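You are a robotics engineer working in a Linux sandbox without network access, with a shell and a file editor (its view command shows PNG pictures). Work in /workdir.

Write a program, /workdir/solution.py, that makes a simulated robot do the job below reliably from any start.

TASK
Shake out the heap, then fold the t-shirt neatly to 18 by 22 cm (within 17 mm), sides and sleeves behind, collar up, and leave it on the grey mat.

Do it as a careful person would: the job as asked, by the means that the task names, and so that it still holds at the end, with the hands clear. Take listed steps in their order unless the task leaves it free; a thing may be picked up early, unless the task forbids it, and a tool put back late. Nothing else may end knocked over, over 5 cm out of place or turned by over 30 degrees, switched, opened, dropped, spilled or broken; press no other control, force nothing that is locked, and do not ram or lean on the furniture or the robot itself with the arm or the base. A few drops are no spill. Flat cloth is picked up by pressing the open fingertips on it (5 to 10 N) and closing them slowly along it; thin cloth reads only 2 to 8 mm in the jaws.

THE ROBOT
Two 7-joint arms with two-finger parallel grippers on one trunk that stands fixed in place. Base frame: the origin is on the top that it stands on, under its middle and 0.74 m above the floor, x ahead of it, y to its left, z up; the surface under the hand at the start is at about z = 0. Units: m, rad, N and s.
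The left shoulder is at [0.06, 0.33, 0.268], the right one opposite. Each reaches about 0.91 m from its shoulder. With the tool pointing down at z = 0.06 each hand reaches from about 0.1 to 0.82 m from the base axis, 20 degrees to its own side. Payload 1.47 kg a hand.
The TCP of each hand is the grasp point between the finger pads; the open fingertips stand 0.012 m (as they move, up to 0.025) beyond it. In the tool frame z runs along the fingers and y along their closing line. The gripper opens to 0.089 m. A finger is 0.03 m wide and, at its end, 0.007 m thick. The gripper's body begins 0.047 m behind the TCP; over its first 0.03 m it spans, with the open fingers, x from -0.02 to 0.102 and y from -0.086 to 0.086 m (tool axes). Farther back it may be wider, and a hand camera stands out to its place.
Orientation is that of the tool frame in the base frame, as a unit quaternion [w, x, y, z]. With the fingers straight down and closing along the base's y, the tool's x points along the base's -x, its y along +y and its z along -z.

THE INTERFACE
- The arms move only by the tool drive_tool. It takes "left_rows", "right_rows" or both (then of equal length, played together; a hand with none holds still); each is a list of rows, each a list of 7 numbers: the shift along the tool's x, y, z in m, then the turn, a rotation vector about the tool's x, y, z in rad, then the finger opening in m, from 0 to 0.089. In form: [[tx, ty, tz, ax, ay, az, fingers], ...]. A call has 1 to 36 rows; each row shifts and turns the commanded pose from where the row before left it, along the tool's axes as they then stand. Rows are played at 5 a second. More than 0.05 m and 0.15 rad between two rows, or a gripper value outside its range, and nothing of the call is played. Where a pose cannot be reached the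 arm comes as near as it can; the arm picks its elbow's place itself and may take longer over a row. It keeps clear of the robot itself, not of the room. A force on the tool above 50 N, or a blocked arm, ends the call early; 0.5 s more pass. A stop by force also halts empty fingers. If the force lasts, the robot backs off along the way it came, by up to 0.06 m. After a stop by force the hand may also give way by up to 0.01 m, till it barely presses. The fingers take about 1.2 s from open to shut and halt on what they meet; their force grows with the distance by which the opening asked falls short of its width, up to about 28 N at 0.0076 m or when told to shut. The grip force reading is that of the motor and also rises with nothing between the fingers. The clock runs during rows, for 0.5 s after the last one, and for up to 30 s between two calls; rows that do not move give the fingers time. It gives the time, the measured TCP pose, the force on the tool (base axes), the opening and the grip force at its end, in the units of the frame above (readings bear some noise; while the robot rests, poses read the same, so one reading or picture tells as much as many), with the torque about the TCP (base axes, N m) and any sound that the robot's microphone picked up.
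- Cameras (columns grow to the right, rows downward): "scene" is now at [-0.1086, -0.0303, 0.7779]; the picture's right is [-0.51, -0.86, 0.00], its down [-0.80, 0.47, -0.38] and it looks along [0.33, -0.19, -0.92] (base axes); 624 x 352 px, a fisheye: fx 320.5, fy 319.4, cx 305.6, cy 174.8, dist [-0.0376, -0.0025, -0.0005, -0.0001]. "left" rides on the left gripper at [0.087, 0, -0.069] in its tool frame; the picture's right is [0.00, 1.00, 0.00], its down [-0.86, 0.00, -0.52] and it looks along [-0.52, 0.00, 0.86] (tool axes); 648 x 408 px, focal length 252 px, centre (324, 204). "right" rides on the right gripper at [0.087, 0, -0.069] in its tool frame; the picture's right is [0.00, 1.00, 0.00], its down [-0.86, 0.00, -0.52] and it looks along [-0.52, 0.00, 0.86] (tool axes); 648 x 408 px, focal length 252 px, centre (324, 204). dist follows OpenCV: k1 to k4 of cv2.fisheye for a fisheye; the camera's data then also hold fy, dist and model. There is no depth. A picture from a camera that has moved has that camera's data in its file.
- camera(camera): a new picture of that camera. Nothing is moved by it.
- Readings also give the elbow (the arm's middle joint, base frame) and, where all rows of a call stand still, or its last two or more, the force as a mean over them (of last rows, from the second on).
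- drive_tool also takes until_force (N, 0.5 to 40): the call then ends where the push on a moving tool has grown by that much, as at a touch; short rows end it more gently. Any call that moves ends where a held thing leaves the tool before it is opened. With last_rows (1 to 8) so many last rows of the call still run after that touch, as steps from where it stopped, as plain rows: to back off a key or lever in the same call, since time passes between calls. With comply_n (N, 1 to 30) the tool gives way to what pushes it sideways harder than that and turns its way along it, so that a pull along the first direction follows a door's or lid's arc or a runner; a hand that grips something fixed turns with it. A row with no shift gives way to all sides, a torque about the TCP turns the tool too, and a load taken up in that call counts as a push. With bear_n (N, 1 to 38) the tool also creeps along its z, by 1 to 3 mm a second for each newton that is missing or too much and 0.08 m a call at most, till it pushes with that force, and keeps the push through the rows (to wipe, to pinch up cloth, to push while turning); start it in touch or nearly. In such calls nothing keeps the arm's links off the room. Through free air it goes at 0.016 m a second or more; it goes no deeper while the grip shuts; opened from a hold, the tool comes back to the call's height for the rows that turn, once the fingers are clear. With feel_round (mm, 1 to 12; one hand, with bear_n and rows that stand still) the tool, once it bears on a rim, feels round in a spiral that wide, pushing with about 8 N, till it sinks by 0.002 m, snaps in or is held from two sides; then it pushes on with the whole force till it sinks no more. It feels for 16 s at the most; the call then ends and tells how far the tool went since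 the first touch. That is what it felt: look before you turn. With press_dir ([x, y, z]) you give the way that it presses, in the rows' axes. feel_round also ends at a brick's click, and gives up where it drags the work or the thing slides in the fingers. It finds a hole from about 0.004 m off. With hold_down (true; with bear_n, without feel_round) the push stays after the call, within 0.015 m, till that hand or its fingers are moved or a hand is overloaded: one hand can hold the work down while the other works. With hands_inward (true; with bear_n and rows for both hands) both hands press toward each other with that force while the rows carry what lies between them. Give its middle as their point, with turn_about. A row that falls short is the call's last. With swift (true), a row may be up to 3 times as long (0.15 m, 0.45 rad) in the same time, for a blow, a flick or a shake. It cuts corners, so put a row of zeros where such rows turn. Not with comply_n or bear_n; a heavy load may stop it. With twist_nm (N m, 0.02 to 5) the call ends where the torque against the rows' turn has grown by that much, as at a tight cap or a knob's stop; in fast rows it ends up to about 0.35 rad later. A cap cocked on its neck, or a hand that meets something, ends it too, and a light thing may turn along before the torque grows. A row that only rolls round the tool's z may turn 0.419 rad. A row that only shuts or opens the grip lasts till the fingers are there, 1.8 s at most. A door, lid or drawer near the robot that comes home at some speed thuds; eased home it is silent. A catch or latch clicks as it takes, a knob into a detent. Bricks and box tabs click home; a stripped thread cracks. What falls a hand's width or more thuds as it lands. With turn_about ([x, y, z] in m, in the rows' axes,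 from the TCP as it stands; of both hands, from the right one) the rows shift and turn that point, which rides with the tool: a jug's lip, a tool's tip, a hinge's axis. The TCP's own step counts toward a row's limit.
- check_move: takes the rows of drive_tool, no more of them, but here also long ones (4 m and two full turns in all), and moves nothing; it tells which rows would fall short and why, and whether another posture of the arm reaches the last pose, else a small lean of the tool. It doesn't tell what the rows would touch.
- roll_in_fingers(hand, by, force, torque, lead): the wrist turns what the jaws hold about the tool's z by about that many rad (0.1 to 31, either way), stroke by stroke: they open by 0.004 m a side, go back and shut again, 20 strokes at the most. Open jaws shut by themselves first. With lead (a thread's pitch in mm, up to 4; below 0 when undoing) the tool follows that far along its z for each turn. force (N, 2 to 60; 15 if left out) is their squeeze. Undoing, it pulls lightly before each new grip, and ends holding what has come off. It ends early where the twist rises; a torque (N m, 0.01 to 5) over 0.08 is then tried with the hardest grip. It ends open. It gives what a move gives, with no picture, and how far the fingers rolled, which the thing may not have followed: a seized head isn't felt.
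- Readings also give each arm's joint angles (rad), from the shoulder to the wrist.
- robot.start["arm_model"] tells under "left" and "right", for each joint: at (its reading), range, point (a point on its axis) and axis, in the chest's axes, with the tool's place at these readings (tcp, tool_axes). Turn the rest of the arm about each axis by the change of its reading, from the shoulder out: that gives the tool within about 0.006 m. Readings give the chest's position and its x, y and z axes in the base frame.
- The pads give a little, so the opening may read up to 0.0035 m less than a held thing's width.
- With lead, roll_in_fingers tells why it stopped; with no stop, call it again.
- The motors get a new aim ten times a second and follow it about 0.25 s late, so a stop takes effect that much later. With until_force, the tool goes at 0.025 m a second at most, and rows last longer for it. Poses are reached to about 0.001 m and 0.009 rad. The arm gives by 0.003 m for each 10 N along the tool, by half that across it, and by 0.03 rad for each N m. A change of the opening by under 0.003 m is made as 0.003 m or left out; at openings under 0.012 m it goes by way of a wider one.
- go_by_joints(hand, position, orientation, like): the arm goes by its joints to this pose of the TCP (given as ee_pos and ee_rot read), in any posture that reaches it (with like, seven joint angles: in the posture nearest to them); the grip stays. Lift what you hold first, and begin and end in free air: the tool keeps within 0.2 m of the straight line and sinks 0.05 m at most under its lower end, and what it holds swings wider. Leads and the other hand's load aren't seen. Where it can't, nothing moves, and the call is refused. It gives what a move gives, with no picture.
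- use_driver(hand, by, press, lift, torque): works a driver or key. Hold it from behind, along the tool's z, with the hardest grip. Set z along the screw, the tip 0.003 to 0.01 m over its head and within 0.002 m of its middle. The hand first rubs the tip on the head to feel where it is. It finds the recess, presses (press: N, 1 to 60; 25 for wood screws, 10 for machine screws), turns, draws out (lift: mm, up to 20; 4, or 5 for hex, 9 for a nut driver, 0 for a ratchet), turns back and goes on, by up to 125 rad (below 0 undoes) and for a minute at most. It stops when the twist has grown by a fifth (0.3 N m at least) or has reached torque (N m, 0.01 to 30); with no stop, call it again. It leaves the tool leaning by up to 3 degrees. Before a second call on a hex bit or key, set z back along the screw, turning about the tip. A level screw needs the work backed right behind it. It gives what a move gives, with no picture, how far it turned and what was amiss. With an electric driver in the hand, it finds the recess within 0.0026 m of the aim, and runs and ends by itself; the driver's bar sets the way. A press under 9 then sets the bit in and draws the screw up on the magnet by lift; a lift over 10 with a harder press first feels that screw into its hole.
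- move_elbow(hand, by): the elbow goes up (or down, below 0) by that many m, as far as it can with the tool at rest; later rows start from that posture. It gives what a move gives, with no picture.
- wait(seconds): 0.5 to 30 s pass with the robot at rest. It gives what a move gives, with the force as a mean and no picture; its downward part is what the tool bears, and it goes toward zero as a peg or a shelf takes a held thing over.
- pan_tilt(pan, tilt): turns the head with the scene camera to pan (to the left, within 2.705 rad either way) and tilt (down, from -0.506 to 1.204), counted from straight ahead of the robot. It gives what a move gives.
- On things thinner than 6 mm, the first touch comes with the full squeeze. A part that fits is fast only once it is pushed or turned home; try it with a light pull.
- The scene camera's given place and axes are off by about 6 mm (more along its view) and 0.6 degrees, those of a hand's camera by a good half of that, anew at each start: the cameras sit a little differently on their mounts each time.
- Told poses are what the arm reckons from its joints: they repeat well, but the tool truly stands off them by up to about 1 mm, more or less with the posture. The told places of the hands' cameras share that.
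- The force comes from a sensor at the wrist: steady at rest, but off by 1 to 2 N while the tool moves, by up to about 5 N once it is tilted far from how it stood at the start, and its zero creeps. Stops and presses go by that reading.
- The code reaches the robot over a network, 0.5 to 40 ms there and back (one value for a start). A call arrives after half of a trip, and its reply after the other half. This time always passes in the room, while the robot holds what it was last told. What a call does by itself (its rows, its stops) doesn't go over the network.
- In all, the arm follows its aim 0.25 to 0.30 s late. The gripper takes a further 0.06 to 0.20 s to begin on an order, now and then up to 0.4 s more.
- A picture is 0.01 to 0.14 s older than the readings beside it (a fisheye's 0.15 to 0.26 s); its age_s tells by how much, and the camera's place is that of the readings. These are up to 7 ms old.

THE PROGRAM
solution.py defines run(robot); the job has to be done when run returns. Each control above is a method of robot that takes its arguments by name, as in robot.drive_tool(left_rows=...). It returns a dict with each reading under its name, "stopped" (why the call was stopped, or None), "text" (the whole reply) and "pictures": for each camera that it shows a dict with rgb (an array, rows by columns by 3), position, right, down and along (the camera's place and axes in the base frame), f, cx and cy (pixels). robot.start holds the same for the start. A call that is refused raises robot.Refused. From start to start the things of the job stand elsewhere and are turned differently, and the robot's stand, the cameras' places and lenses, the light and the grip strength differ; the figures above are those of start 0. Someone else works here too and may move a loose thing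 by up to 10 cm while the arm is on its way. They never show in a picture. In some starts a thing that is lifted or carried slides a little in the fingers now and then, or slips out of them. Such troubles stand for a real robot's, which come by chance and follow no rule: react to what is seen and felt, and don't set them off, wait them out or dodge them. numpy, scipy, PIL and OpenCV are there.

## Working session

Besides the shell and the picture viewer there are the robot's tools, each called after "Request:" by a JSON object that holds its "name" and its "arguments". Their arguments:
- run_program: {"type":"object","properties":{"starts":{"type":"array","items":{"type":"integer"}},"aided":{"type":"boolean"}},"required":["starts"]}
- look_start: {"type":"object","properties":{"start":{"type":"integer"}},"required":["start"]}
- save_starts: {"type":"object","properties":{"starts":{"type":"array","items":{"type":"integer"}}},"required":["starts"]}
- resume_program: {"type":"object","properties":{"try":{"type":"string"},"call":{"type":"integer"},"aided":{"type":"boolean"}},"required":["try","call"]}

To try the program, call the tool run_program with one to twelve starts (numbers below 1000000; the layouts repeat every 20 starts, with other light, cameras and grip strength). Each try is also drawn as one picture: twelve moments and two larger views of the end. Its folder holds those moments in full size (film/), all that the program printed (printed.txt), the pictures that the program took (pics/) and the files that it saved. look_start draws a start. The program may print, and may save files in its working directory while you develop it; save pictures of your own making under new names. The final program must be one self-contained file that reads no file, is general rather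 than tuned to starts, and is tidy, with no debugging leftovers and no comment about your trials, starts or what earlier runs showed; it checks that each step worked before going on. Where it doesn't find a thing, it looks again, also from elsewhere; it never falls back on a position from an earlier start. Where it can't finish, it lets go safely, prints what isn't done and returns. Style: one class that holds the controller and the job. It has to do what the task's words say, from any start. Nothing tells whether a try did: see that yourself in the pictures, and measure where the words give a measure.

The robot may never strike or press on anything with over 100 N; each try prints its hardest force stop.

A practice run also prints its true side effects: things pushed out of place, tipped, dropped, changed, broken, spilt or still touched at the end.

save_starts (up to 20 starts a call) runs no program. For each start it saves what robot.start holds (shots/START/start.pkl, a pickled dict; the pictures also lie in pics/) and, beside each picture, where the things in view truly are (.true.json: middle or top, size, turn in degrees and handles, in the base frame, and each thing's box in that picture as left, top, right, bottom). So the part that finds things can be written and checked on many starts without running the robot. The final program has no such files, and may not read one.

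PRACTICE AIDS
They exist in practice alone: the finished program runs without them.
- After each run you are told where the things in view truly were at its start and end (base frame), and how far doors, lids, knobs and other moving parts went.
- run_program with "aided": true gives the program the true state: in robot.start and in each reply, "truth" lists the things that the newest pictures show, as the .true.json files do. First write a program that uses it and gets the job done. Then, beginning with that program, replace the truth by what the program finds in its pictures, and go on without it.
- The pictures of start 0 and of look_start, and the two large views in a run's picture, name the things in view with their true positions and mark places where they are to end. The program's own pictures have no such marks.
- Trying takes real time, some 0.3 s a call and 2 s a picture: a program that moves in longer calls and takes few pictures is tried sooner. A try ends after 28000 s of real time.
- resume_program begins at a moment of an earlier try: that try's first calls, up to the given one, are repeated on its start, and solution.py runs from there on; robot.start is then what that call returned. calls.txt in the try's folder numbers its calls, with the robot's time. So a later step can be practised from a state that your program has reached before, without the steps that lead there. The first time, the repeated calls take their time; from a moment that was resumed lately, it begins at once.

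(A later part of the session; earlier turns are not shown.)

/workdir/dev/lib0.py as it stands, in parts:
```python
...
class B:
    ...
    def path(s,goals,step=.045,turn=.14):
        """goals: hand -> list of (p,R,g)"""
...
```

Request:
{"name": "run_program", "arguments": {"starts": [7,1,11], "aided": true}}

```text
start 7: the program ran to its end; ended at 48 s after 33 calls; force stops 0; side effects: none; picture: runs/004_start7/film.png
truly, at the start (base frame, m): grey mat top [0.195, 0.02, 0.0], turned -90.0 degrees; yellow t-shirt middle [0.333, -0.463, 0.032], its own corners (two of the hem, then the upper outer ends) [[0.347, -0.384, 0.001], [0.337, -0.457, 0.001], [0.224, -0.485, 0.001], [0.42, -0.429, 0.001]], the middle of its top edge [0.289, -0.538, 0.005], 21% lying open
truly, at the end (base frame, m): grey mat top [0.195, 0.02, 0.0], turned -90.0 degrees; yellow t-shirt middle [0.211, -0.063, 0.015], its own corners (two of the hem, then the upper outer ends) [[0.293, -0.086, 0.002], [0.233, -0.102, 0.008], [0.187, -0.244, 0.025], [0.153, 0.185, 0.007]], the middle of its top edge [0.262, -0.013, 0.002], 27% lying open; tea towel middle [0.296, 0.433, 0.017], its own corners [[0.334, 0.561, 0.001], [0.306, 0.468, 0.001], [0.186, 0.341, 0.001], [0.399, 0.377, 0.001]], 30% lying open
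pen': 0.12, 'neck': [0.4, -0.052, 0.548]}
stretched t=30.1 real=266
    left [0.359 0.225 0.5  ] op 0.0022 gf 28.0 F [0.4, -4.7, -0.8] q [-0.574 -0.482  0.55   1.59   0.267  1.957 -1.539]
    right [ 0.36  -0.223  0.499] op 0.0056 gf 20.9 F [-0.2, 4.4, -0.5] q [-0.405 -0.438  0.466  1.595  0.213  1.934 -1.482]
     {'name': 'yellow t-shirt', 'centre': [0.361, -0.042, 0.462], 'corners': [[0.354, -0.252, 0.478], [0.363, -0.247, 0.492], [0.363, 0.247, 0.517], [0.359, 0.249, 0.505]], 'top_z': 0.527, 'own_corners': [[0.319, -0.075, 0.349], [0.344, -0.093, 0.414], [0.359, -0.238, 0.485], [0.359, 0.249, 0.505]], 'lies_open': 0.19, 'neck': [0.349, 0.007, 0.399]}
shaken t=31.6 real=283
    left [0.359 0.224 0.5  ] op 0.0022 gf 28.1 F [0.3, -4.1, -0.2] q [-0.579 -0.483  0.555  1.593  0.267  1.953 -1.548]
    right [ 0.36  -0.225  0.499] op 0.0056 gf 20.5 F [-0.2, 4.1, -0.5] q [-0.422 -0.447  0.475  1.6    0.209  1.932 -1.484]
     {'name': 'yellow t-shirt', 'centre': [0.361, -0.044, 0.462], 'corners': [[0.353, -0.254, 0.478], [0.362, -0.249, 0.492], [0.364, 0.247, 0.517], [0.36, 0.248, 0.505]], 'top_z': 0.527, 'own_corners': [[0.322, -0.075, 0.348], [0.346, -0.092, 0.419], [0.359, -0.241, 0.485], [0.36, 0.248, 0.505]], 'lies_open': 0.19, 'neck': [0.345, 0.006, 0.401]}
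laid t=39.4 real=373
    left [0.196 0.225 0.049] op 0.0022 gf 27.9 F [0.3, -4.0, 0.2] q [ 1.424 -1.696 -1.396  3.161 -1.389  1.693 -0.127]
    right [ 0.196 -0.224  0.05 ] op 0.0056 gf 20.9 F [-0.2, 4.0, -0.3] q [ 1.421 -1.637 -1.361  3.163 -1.36   1.634 -0.127]
     {'name': 'yellow t-shirt', 'centre': [0.211, -0.042, 0.024], 'corners': [[0.189, -0.253, 0.029], [0.234, -0.214, 0.003], [0.2, 0.247, 0.066], [0.196, 0.249, 0.054]], 'top_z': 0.076, 'own_corners': [[0.291, -0.075, 0.002], [0.231, -0.09, 0.007], [0.195, -0.24, 0.036], [0.196, 0.249, 0.054]], 'lies_open': 0.25, 'neck': [0.259, 0.008, 0.002]}
end t=48.2 real=407
    left [0.35  0.401 0.35 ] op 0.0884 gf 0.0 F [0.0, 0.0, 0.0] q [ 1.367 -1.239 -0.719  2.142 -0.757  2.007  0.703]
    right [ 0.32  -0.001  0.4  ] op 0.0888 gf 0.0 F [-0.4, 0.2, -0.3] q [ 1.107 -0.408  0.038  2.082 -0.496  1.264  1.244]
     {'name': 'yellow t-shirt', 'centre': [0.211, -0.063, 0.015], 'corners': [[0.179, -0.254, 0.018], [0.237, -0.227, 0.014], [0.188, 0.183, 0.01], [0.141, 0.18, 0.005]], 'top_z': 0.047, 'own_corners': [[0.293, -0.086, 0.002], [0.233, -0.102, 0.008], [0.187, -0.244, 0.025], [0.153, 0.185, 0.007]], 'lies_open': 0.27, 'neck': [0.262, -0.013, 0.002]}

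start 1: the program ran to its end; ended at 61 s after 48 calls; force stops 0; side effects: none; picture: runs/004_start1/film.png
truly, at the start (base frame, m): grey mat top [0.195, 0.02, 0.0], turned -90.0 degrees; yellow t-shirt middle [0.336, -0.485, 0.032], its own corners (two of the hem, then the upper outer ends) [[0.345, -0.406, 0.001], [0.339, -0.479, 0.001], [0.228, -0.513, 0.001], [0.421, -0.446, 0.001]], the middle of its top edge [0.295, -0.563, 0.005], 20% lying open
truly, at the end (base frame, m): grey mat top [0.195, 0.02, 0.0], turned -90.0 degrees; yellow t-shirt middle [0.377, -0.086, 0.026], its own corners (two of the hem, then the upper outer ends) [[0.339, -0.038, 0.023], [0.268, -0.006, 0.002], [0.387, -0.07, 0.001], [0.366, -0.221, 0.003]], the middle of its top edge [0.331, -0.13, 0.001], 28% lying open; tea towel middle [0.296, 0.433, 0.017], its own corners [[0.334, 0.561, 0.001], [0.306, 0.468, 0.001], [0.186, 0.341, 0.001], [0.399, 0.377, 0.001]], 30% lying open
s_open': 0.09, 'neck': [0.45, 0.068, 0.317]}
stretched t=46.2 real=451
    left [0.385 0.085 0.623] op 0.0024 gf 22.6 F [-0.2, 0.1, -0.1] q [-2.053 -0.272  2.012  0.581 -2.405 -1.672  2.574]
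    right [ 0.411 -0.009  0.522] op 0.0081 gf 19.6 F [0.3, -0.2, -0.9] q [ 2.021 -1.019 -0.798  2.037 -0.796  0.955 -0.009]
     {'name': 'yellow t-shirt', 'centre': [0.402, -0.031, 0.471], 'corners': [[0.454, -0.101, 0.297], [0.437, 0.039, 0.588], [0.374, 0.098, 0.633], [0.338, -0.082, 0.309]], 'top_z': 0.658, 'own_corners': [[0.405, -0.018, 0.52], [0.379, 0.095, 0.603], [0.41, 0.005, 0.39], [0.447, -0.096, 0.289]], 'lies_open': 0.13, 'neck': [0.408, -0.094, 0.329]}
shaken t=49.3 real=487
    left [0.358 0.132 0.411] op 0.0019 gf 22.9 F [-0.2, -22.1, 9.0] q [-2.035 -0.185  2.489  1.325 -3.019 -1.658  2.021]
    right [ 0.357 -0.134  0.497] op 0.0073 gf 18.7 F [0.0, 22.0, -10.0] q [ 2.126 -0.611 -0.862  1.464 -0.517  2.056 -0.471]
     {'name': 'yellow t-shirt', 'centre': [0.361, -0.124, 0.456], 'corners': [[0.426, -0.185, 0.336], [0.358, 0.15, 0.412], [0.358, 0.15, 0.412], [0.291, -0.218, 0.352]], 'top_z': 0.544, 'own_corners': [[0.354, -0.131, 0.501], [0.357, 0.148, 0.402], [0.36, -0.158, 0.404], [0.418, -0.18, 0.328]], 'lies_open': 0.13, 'neck': [0.381, -0.182, 0.371]}
laid t=50.1 real=497
    left [0.371 0.134 0.409] op 0.0019 gf 23.0 F [1.2, -20.6, 6.6] q [-2.241 -0.204  2.704  1.285 -3.051 -1.658  2.032]
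    right [ 0.39  -0.134  0.482] op 0.0073 gf 18.2 F [-2.0, 20.6, -7.8] q [ 2.169 -0.606 -0.97   1.449 -0.545  2.011 -0.538]
     {'name': 'yellow t-shirt', 'centre': [0.392, -0.124, 0.443], 'corners': [[0.473, -0.197, 0.318], [0.371, 0.152, 0.41], [0.371, 0.152, 0.41], [0.326, -0.208, 0.333]], 'top_z': 0.529, 'own_corners': [[0.387, -0.131, 0.486], [0.371, 0.151, 0.4], [0.39, -0.158, 0.389], [0.458, -0.195, 0.317]], 'lies_open': 0.14, 'neck': [0.417, -0.183, 0.356]}
end t=61.2 real=547
    left [0.345 0.416 0.35 ] op 0.0888 gf 0.0 F [-0.2, 0.2, 0.1] q [-1.199 -0.154  0.794  1.803 -3.04  -1.442  2.752]
    right [0.319 0.001 0.399] op 0.0888 gf 0.1 F [0.0, 0.3, -0.5] q [ 1.117 -0.398  0.033  2.073 -0.501  1.272  1.255]
     {'name': 'yellow t-shirt', 'centre': [0.377, -0.086, 0.026], 'corners': [[0.407, -0.22, 0.002], [0.456, -0.027, 0.049], [0.269, 0.014, 0.002], [0.274, -0.17, 0.005]], 'top_z': 0.085, 'own_corners': [[0.339, -0.038, 0.023], [0.268, -0.006, 0.002], [0.387, -0.07, 0.001], [0.366, -0.221, 0.003]], 'lies_open': 0.28, 'neck': [0.331, -0.13, 0.001]}

start 11: the program ran to its end; ended at 34 s after 17 calls; force stops 0; side effects: none; picture: runs/004_start11/film.png
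truly, at the start (base frame, m): grey mat top [0.195, 0.12, 0.0], turned -90.0 degrees; yellow t-shirt middle [0.312, -0.377, 0.032], its own corners (two of the hem, then the upper outer ends) [[0.32, -0.298, 0.001], [0.315, -0.371, 0.001], [0.205, -0.407, 0.001], [0.396, -0.336, 0.001]], the middle of its top edge [0.273, -0.455, 0.005], 21% lying open
truly, at the end (base frame, m): grey mat top [0.195, 0.12, 0.0], turned -90.0 degrees; yellow t-shirt middle [0.346, 0.037, 0.02], its own corners (two of the hem, then the upper outer ends) [[0.276, 0.063, 0.002], [0.294, 0.077, 0.017], [0.287, 0.173, 0.022], [0.425, -0.18, 0.005]], the middle of its top edge [0.259, -0.005, 0.002], 34% lying open; tea towel middle [0.295, 0.533, 0.017], its own corners [[0.334, 0.661, 0.001], [0.306, 0.568, 0.001], [0.186, 0.441, 0.001], [0.399, 0.477, 0.001]], 30% lying open
05, -0.406, 0.008], [0.396, -0.336, 0.001]], 'lies_open': 0.19, 'neck': [0.27, -0.456, 0.005]}
a t=24.0 real=169
    left [0.35 0.35 0.3 ] op 0.0888 gf 0.0 F [0.3, 0.0, 0.3] q [-0.068 -0.654 -0.002  2.409  0.002  1.386 -0.07 ]
    right [ 0.35  -0.302  0.249] op 0.0071 gf 5.6 F [0.0, 0.1, -0.6] q [ 1.002 -0.874 -0.686  2.512 -0.515  1.401  0.337]
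     {'name': 'yellow t-shirt', 'centre': [0.383, -0.306, 0.115], 'corners': [[0.352, -0.394, 0.006], [0.454, -0.334, 0.003], [0.33, -0.224, 0.069], [0.282, -0.309, 0.015]], 'top_z': 0.245, 'own_corners': [[0.325, -0.231, 0.063], [0.342, -0.261, 0.134], [0.33, -0.306, 0.229], [0.427, -0.332, 0.001]], 'lies_open': 0.14, 'neck': [0.306, -0.278, 0.056]}
b t=26.4 real=189
    left [0.35 0.35 0.3 ] op 0.0888 gf 0.0 F [0.3, 0.1, 0.2] q [-0.068 -0.654 -0.002  2.409  0.002  1.386 -0.07 ]
    right [ 0.3   -0.101  0.201] op 0.0071 gf 5.6 F [0.0, 0.0, -0.3] q [ 1.306 -0.504 -0.499  2.539 -0.267  1.07   0.714]
     {'name': 'yellow t-shirt', 'centre': [0.347, -0.14, 0.08], 'corners': [[0.337, -0.287, 0.003], [0.446, -0.259, 0.004], [0.295, -0.027, 0.015], [0.277, -0.04, 0.076]], 'top_z': 0.197, 'own_corners': [[0.289, -0.032, 0.008], [0.298, -0.076, 0.076], [0.28, -0.105, 0.181], [0.421, -0.249, 0.001]], 'lies_open': 0.22, 'neck': [0.273, -0.142, 0.016]}
c t=28.3 real=211
    left [0.35 0.35 0.3 ] op 0.0888 gf 0.1 F [0.4, 0.1, 0.2] q [-0.068 -0.654 -0.002  2.409  0.002  1.386 -0.068]
    right [0.302 0.15  0.059] op 0.0071 gf 5.6 F [0.2, -0.4, 0.2] q [ 1.454  0.485 -0.375  1.946  0.25   0.759  0.66 ]
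     {'name': 'yellow t-shirt', 'centre': [0.345, 0.038, 0.023], 'corners': [[0.367, -0.162, 0.01], [0.439, -0.174, 0.007], [0.331, 0.167, 0.032], [0.272, 0.151, 0.044]], 'top_z': 0.077, 'own_corners': [[0.276, 0.063, 0.002], [0.294, 0.078, 0.017], [0.282, 0.147, 0.04], [0.425, -0.18, 0.005]], 'lies_open': 0.33, 'neck': [0.26, -0.005, 0.002]}
end t=33.9 real=236
    left [0.35 0.35 0.3 ] op 0.0888 gf 0.0 F [0.1, 0.1, 0.2] q [-0.068 -0.654 -0.002  2.409  0.002  1.386 -0.07 ]
    right [ 0.32  -0.101  0.399] op 0.05 gf 0.1 F [0.0, 0.0, 0.5] q [ 0.909 -0.719  0.061  2.318 -0.421  1.241  1.04 ]
     {'name': 'yellow t-shirt', 'centre': [0.346, 0.037, 0.02], 'corners': [[0.332, -0.149, 0.01], [0.439, -0.174, 0.007], [0.344, 0.176, 0.028], [0.28, 0.18, 0.016]], 'top_z': 0.076, 'own_corners': [[0.276, 0.063, 0.002], [0.294, 0.077, 0.017], [0.287, 0.173, 0.022], [0.425, -0.18, 0.005]], 'lies_open': 0.34, 'neck': [0.259, -0.005, 0.002]}
```

```bash
cd /workdir; ls -la --time-style=full-iso runs/ runs/*/printed.txt
```

```text
-rw-r--r-- 1 agent agent 7552 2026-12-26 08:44:35.439208697 +0000 runs/003_start7/printed.txt
-rw-r--r-- 1 agent agent 9185 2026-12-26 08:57:23.190053692 +0000 runs/004_start1/printed.txt
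-rw-r--r-- 1 agent agent 4246 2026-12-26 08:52:12.658042342 +0000 runs/004_start11/printed.txt
-rw-r--r-- 1 agent agent 6754 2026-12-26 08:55:03.614048591 +0000 runs/004_start7/printed.txt

runs/:
total 28
drwxr-xr-x 7 agent agent 4096 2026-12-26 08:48:16.046033694 +0000 .
drwxr-xr-x 7 agent agent 4096 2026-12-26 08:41:56.248641925 +0000 ..
drwxr-xr-x 3 agent agent 4096 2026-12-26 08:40:06.512633906 +0000 002_start1
drwxr-xr-x 4 agent agent 4096 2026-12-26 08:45:05.366026725 +0000 003_start7
drwxr-xr-x 4 agent agent 4096 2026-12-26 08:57:41.438054359 +0000 004_start1
drwxr-xr-x 4 agent agent 4096 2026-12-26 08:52:26.930042864 +0000 004_start11
drwxr-xr-x 4 agent agent 4096 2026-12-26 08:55:17.566049101 +0000 004_start7
```

View /workdir/runs/004_start7/film.png

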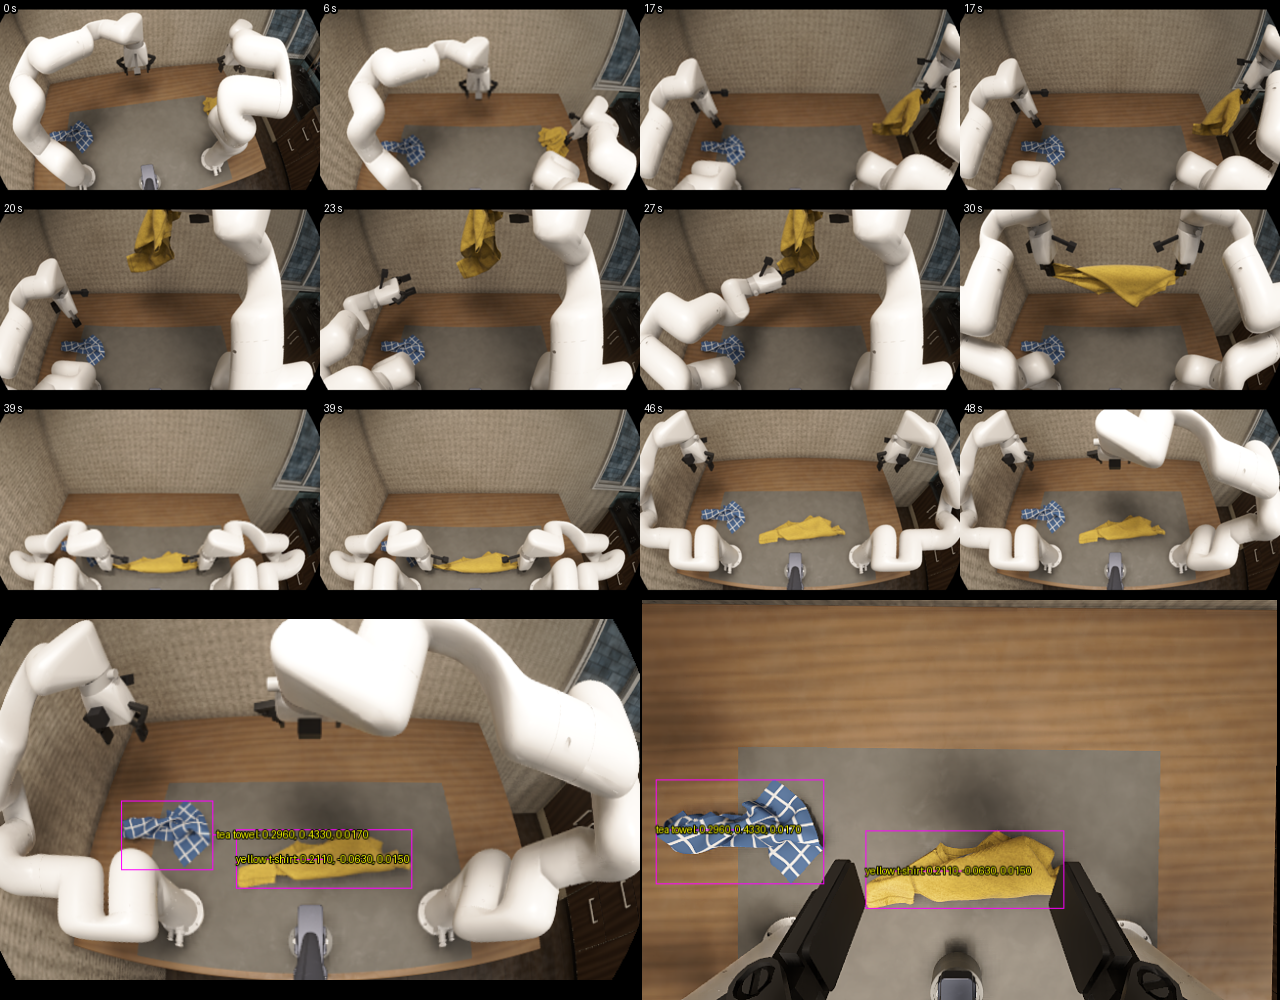

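```bash
cd /workdir; cat > dev/sheet.py <<'E'
import sys,glob,cv2,numpy as np,os
def sheet(files,out,cols=3,w=624):
    ims=[]
    for f in files:
        im=cv2.imread(f);h=int(w*408/648);s=min(w/im.shape[1],h/im.shape[0]);im=cv2.resize(im,None,fx=s,fy=s,interpolation=cv2.INTER_AREA)
        c=np.zeros((h,w,3),np.uint8);c[:im.shape[0],:im.shape[1]]=im[:h,:w]
        cv2.putText(c,f.split('/')[1][4:]+' '+os.path.basename(f)[:-4],(5,20),0,.6,(0,255,0),2);ims.append(c)
    while len(ims)%cols:ims.append(ims[0]*0)
    cv2.imwrite(out,np.vstack([np.hstack(ims[j:j+cols]) for j in range(0,len(ims),cols)]))
if __name__=='__main__':
    F=[f for p in sys.argv[3:] for f in sorted(glob.glob(p)) if '/000_' not in f]
    sheet(F,'pics/s.png',int(sys.argv[1]),int(sys.argv[2]));print(len(F))
E
python3 dev/sheet.py 4 480 'runs/004_start7/pics/*.png'; cp pics/s.png pics/s1.png; python3 dev/sheet.py 4 480 'runs/004_start1/pics/*.png'; cp pics/s.png pics/s2.png; for s in 7 1; do grep -v "^ *{" runs/004_start$s/printed.txt | cut -c1-130; done
```

```text
15
23
start t=0.0 real=0
    left [ 0.463 -0.014  0.273] op 0.0888 gf 0.0 F [0.0, 0.0, 0.0] q [ 0.527  0.18   0.197  1.696 -0.038  1.269 -2.409]
    right [ 0.426 -0.471  0.267] op 0.0888 gf 0.1 F [0.0, 0.0, 0.0] q [-1.258 -0.414  0.771  2.211  0.3    1.25   2.512]
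low t=7.1 real=13
    left [ 0.463 -0.013  0.273] op 0.0888 gf 0.0 F [0.1, -0.1, 0.1] q [ 0.527  0.18   0.199  1.696 -0.038  1.269 -2.409]
    right [ 0.244 -0.481  0.035] op 0.05 gf 0.1 F [0.1, 0.0, 0.2] q [-0.674 -0.34  -0.019  3.058 -0.016  0.428 -0.874]
pinched t=11.7 real=65
    left [ 0.463 -0.014  0.273] op 0.0888 gf 0.1 F [0.2, -0.1, -0.1] q [ 0.527  0.18   0.199  1.696 -0.038  1.269 -2.409]
    right [ 0.244 -0.482  0.028] op 0.0059 gf 22.0 F [-0.1, 0.3, 5.8] q [-0.672 -0.305 -0.023  3.063 -0.017  0.38  -0.88 ]
lifted t=16.9 real=125
    left [0.3  0.35 0.3 ] op 0.0888 gf 0.2 F [0.2, -0.2, 0.6] q [-0.084 -0.841  0.     2.508  0.     1.477 -0.885]
    right [ 0.244 -0.481  0.497] op 0.0059 gf 21.8 F [0.2, 0.1, -0.6] q [-0.641 -0.604 -0.021  1.773 -0.016  1.974 -0.866]
hung t=19.9 real=155
    left [0.3  0.35 0.3 ] op 0.0888 gf 0.0 F [-0.1, 0.0, 0.2] q [-0.084 -0.841  0.     2.508  0.     1.477 -0.885]
    right [ 0.4   -0.051  0.702] op 0.0056 gf 21.8 F [-0.3, 0.2, -1.4] q [-0.621 -0.934  0.534  1.822  1.14   1.012 -0.564]
before take t=23.1 real=189
    left [0.397 0.264 0.4  ] op 0.0888 gf 0.0 F [-1.3, -0.1, -0.7] q [-0.606 -0.682 -0.021  2.742  1.51   1.656 -2.065]
    right [ 0.401 -0.051  0.702] op 0.0056 gf 21.6 F [-0.5, 0.1, -1.2] q [-0.623 -0.934  0.534  1.82   1.14   1.011 -0.564]
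taken t=26.9 real=226
    left [0.478 0.029 0.384] op 0.0022 gf 28.0 F [-1.2, 0.2, -0.8] q [-0.356 -0.496  0.681  2.545  2.264  1.073 -2.206]
    right [ 0.401 -0.051  0.702] op 0.0056 gf 22.0 F [-0.5, 0.2, -1.2] q [-0.623 -0.934  0.534  1.82   1.14   1.011 -0.564]
stretched t=30.1 real=266
    left [0.359 0.225 0.5  ] op 0.0022 gf 28.0 F [0.4, -4.7, -0.8] q [-0.574 -0.482  0.55   1.59   0.267  1.957 -1.539]
    right [ 0.36  -0.223  0.499] op 0.0056 gf 20.9 F [-0.2, 4.4, -0.5] q [-0.405 -0.438  0.466  1.595  0.213  1.934 -1.482]
shaken t=31.6 real=283
    left [0.359 0.224 0.5  ] op 0.0022 gf 28.1 F [0.3, -4.1, -0.2] q [-0.579 -0.483  0.555  1.593  0.267  1.953 -1.548]
    right [ 0.36  -0.225  0.499] op 0.0056 gf 20.5 F [-0.2, 4.1, -0.5] q [-0.422 -0.447  0.475  1.6    0.209  1.932 -1.484]
laid t=39.4 real=373
    left [0.196 0.225 0.049] op 0.0022 gf 27.9 F [0.3, -4.0, 0.2] q [ 1.424 -1.696 -1.396  3.161 -1.389  1.693 -0.127]
    right [ 0.196 -0.224  0.05 ] op 0.0056 gf 20.9 F [-0.2, 4.0, -0.3] q [ 1.421 -1.637 -1.361  3.163 -1.36   1.634 -0.127]
end t=48.2 real=407
    left [0.35  0.401 0.35 ] op 0.0884 gf 0.0 F [0.0, 0.0, 0.0] q [ 1.367 -1.239 -0.719  2.142 -0.757  2.007  0.703]
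    right [ 0.32  -0.001  0.4  ] op 0.0888 gf 0.0 F [-0.4, 0.2, -0.3] q [ 1.107 -0.408  0.038  2.082 -0.496  1.264  1.244]
start t=0.0 real=0
    left [ 0.462 -0.022  0.312] op 0.0888 gf 0.0 F [0.0, 0.0, 0.0] q [ 0.494  0.197  0.255  1.562 -0.051  1.389 -2.391]
    right [ 0.282 -0.434  0.233] op 0.0888 gf 0.0 F [0.0, 0.0, 0.0] q [-0.895 -0.894  0.358  2.683  0.286  1.33   2.409]
low t=7.2 real=17
    left [ 0.462 -0.021  0.312] op 0.0888 gf 0.0 F [-0.1, 0.1, 0.2] q [ 0.494  0.197  0.255  1.562 -0.051  1.389 -2.391]
    right [ 0.403 -0.455  0.035] op 0.05 gf 0.8 F [0.3, 0.0, 1.2] q [-0.316  0.066 -0.031  2.63   0.003  0.447 -0.782]
pinched t=11.3 real=79
    left [ 0.462 -0.022  0.312] op 0.0888 gf 0.0 F [-0.1, 0.2, 0.0] q [ 0.494  0.199  0.255  1.562 -0.051  1.389 -2.391]
    right [ 0.405 -0.455  0.032] op 0.0067 gf 15.2 F [0.0, -0.1, 6.0] q [-0.316  0.077 -0.033  2.63   0.002  0.429 -0.78 ]
lifted t=16.5 real=140
    left [0.3  0.35 0.3 ] op 0.0888 gf 0.1 F [-0.2, 0.1, 0.1] q [-0.087 -0.84   0.003  2.506  0.002  1.478 -0.885]
    right [ 0.404 -0.456  0.497] op 0.0065 gf 15.5 F [0.2, -0.1, -1.1] q [-0.281 -0.223 -0.054  1.484 -0.012  1.876 -0.77 ]
hung t=19.4 real=168
    left [0.3  0.35 0.3 ] op 0.0888 gf 0.0 F [-0.1, 0.2, -0.1] q [-0.087 -0.84   0.003  2.506  0.002  1.478 -0.885]
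    right [ 0.402 -0.05   0.701] op 0.0065 gf 14.8 F [0.3, 0.0, -0.3] q [-0.206 -0.759  0.48   1.857  0.723  0.75  -0.354]
before take t=24.1 real=220
    left [0.235 0.143 0.466] op 0.0888 gf 0.0 F [0.0, 0.4, 0.1] q [-0.082 -1.042 -0.248  2.862 -1.696 -1.215  1.299]
    right [ 0.401 -0.05   0.701] op 0.0065 gf 15.0 F [0.1, -0.1, -0.7] q [-0.204 -0.763  0.48   1.862  0.724  0.747 -0.356]
taken t=28.1 real=264
    left [ 0.341 -0.059  0.461] op 0.0024 gf 23.2 F [0.1, 0.3, -0.1] q [ 0.063 -0.461  0.511  2.651 -0.656 -0.911  0.691]
    right [ 0.401 -0.05   0.701] op 0.0065 gf 14.7 F [0.1, -0.1, -0.8] q [-0.204 -0.763  0.48   1.862  0.724  0.747 -0.356]
both t=30.3 real=288
    left [0.38  0.121 0.551] op 0.0024 gf 23.1 F [-0.2, -0.1, -0.3] q [-0.515 -0.529  0.482  1.621 -2.443 -1.157  2.637]
    right [ 0.381 -0.2    0.55 ] op 0.0059 gf 15.1 F [-0.2, 0.1, -0.3] q [-0.119 -0.976  0.162  2.25   0.609  1.042 -0.569]
hung2 t=33.8 real=320
    left [0.4   0.049 0.701] op 0.0024 gf 22.9 F [-0.3, 0.4, -0.7] q [-0.918 -0.374  0.86   0.998 -2.367 -1.138  2.864]
    right [ 0.299 -0.301  0.5  ] op 0.0883 gf 0.1 F [-0.2, 0.0, -0.1] q [-0.124 -1.29  -0.127  2.464  0.471  1.237 -0.71 ]
before take t=38.3 real=359
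    left [0.4  0.05 0.7 ] op 0.0024 gf 22.9 F [-0.2, 0.4, -0.7] q [-0.916 -0.374  0.859  1.    -2.367 -1.138  2.862]
    right [ 0.319 -0.101  0.541] op 0.0883 gf 0.0 F [0.3, 0.0, -0.2] q [-0.002 -0.709 -0.068  2.508 -1.501 -1.108  1.316]
taken t=43.1 real=413
    left [0.4  0.05 0.7 ] op 0.0024 gf 23.1 F [0.1, 0.8, -1.1] q [-0.915 -0.375  0.857  1.002 -2.367 -1.138  2.862]
    right [0.448 0.084 0.539] op 0.0081 gf 19.6 F [-0.2, -0.4, 0.4] q [ 0.154 -0.136  0.323  2.138 -0.962 -0.717  0.874]
stretched t=46.2 real=451
    left [0.385 0.085 0.623] op 0.0024 gf 22.6 F [-0.2, 0.1, -0.1] q [-2.053 -0.272  2.012  0.581 -2.405 -1.672  2.574]
    right [ 0.411 -0.009  0.522] op 0.0081 gf 19.6 F [0.3, -0.2, -0.9] q [ 2.021 -1.019 -0.798  2.037 -0.796  0.955 -0.009]
shaken t=49.3 real=487
    left [0.358 0.132 0.411] op 0.0019 gf 22.9 F [-0.2, -22.1, 9.0] q [-2.035 -0.185  2.489  1.325 -3.019 -1.658  2.021]
    right [ 0.357 -0.134  0.497] op 0.0073 gf 18.7 F [0.0, 22.0, -10.0] q [ 2.126 -0.611 -0.862  1.464 -0.517  2.056 -0.471]
laid t=50.1 real=497
    left [0.371 0.134 0.409] op 0.0019 gf 23.0 F [1.2, -20.6, 6.6] q [-2.241 -0.204  2.704  1.285 -3.051 -1.658  2.032]
    right [ 0.39  -0.134  0.482] op 0.0073 gf 18.2 F [-2.0, 20.6, -7.8] q [ 2.169 -0.606 -0.97   1.449 -0.545  2.011 -0.538]
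end t=61.2 real=547
    left [0.345 0.416 0.35 ] op 0.0888 gf 0.0 F [-0.2, 0.2, 0.1] q [-1.199 -0.154  0.794  1.803 -3.04  -1.442  2.752]
    right [0.319 0.001 0.399] op 0.0888 gf 0.1 F [0.0, 0.3, -0.5] q [ 1.117 -0.398  0.033  2.073 -0.501  1.272  1.255]
```

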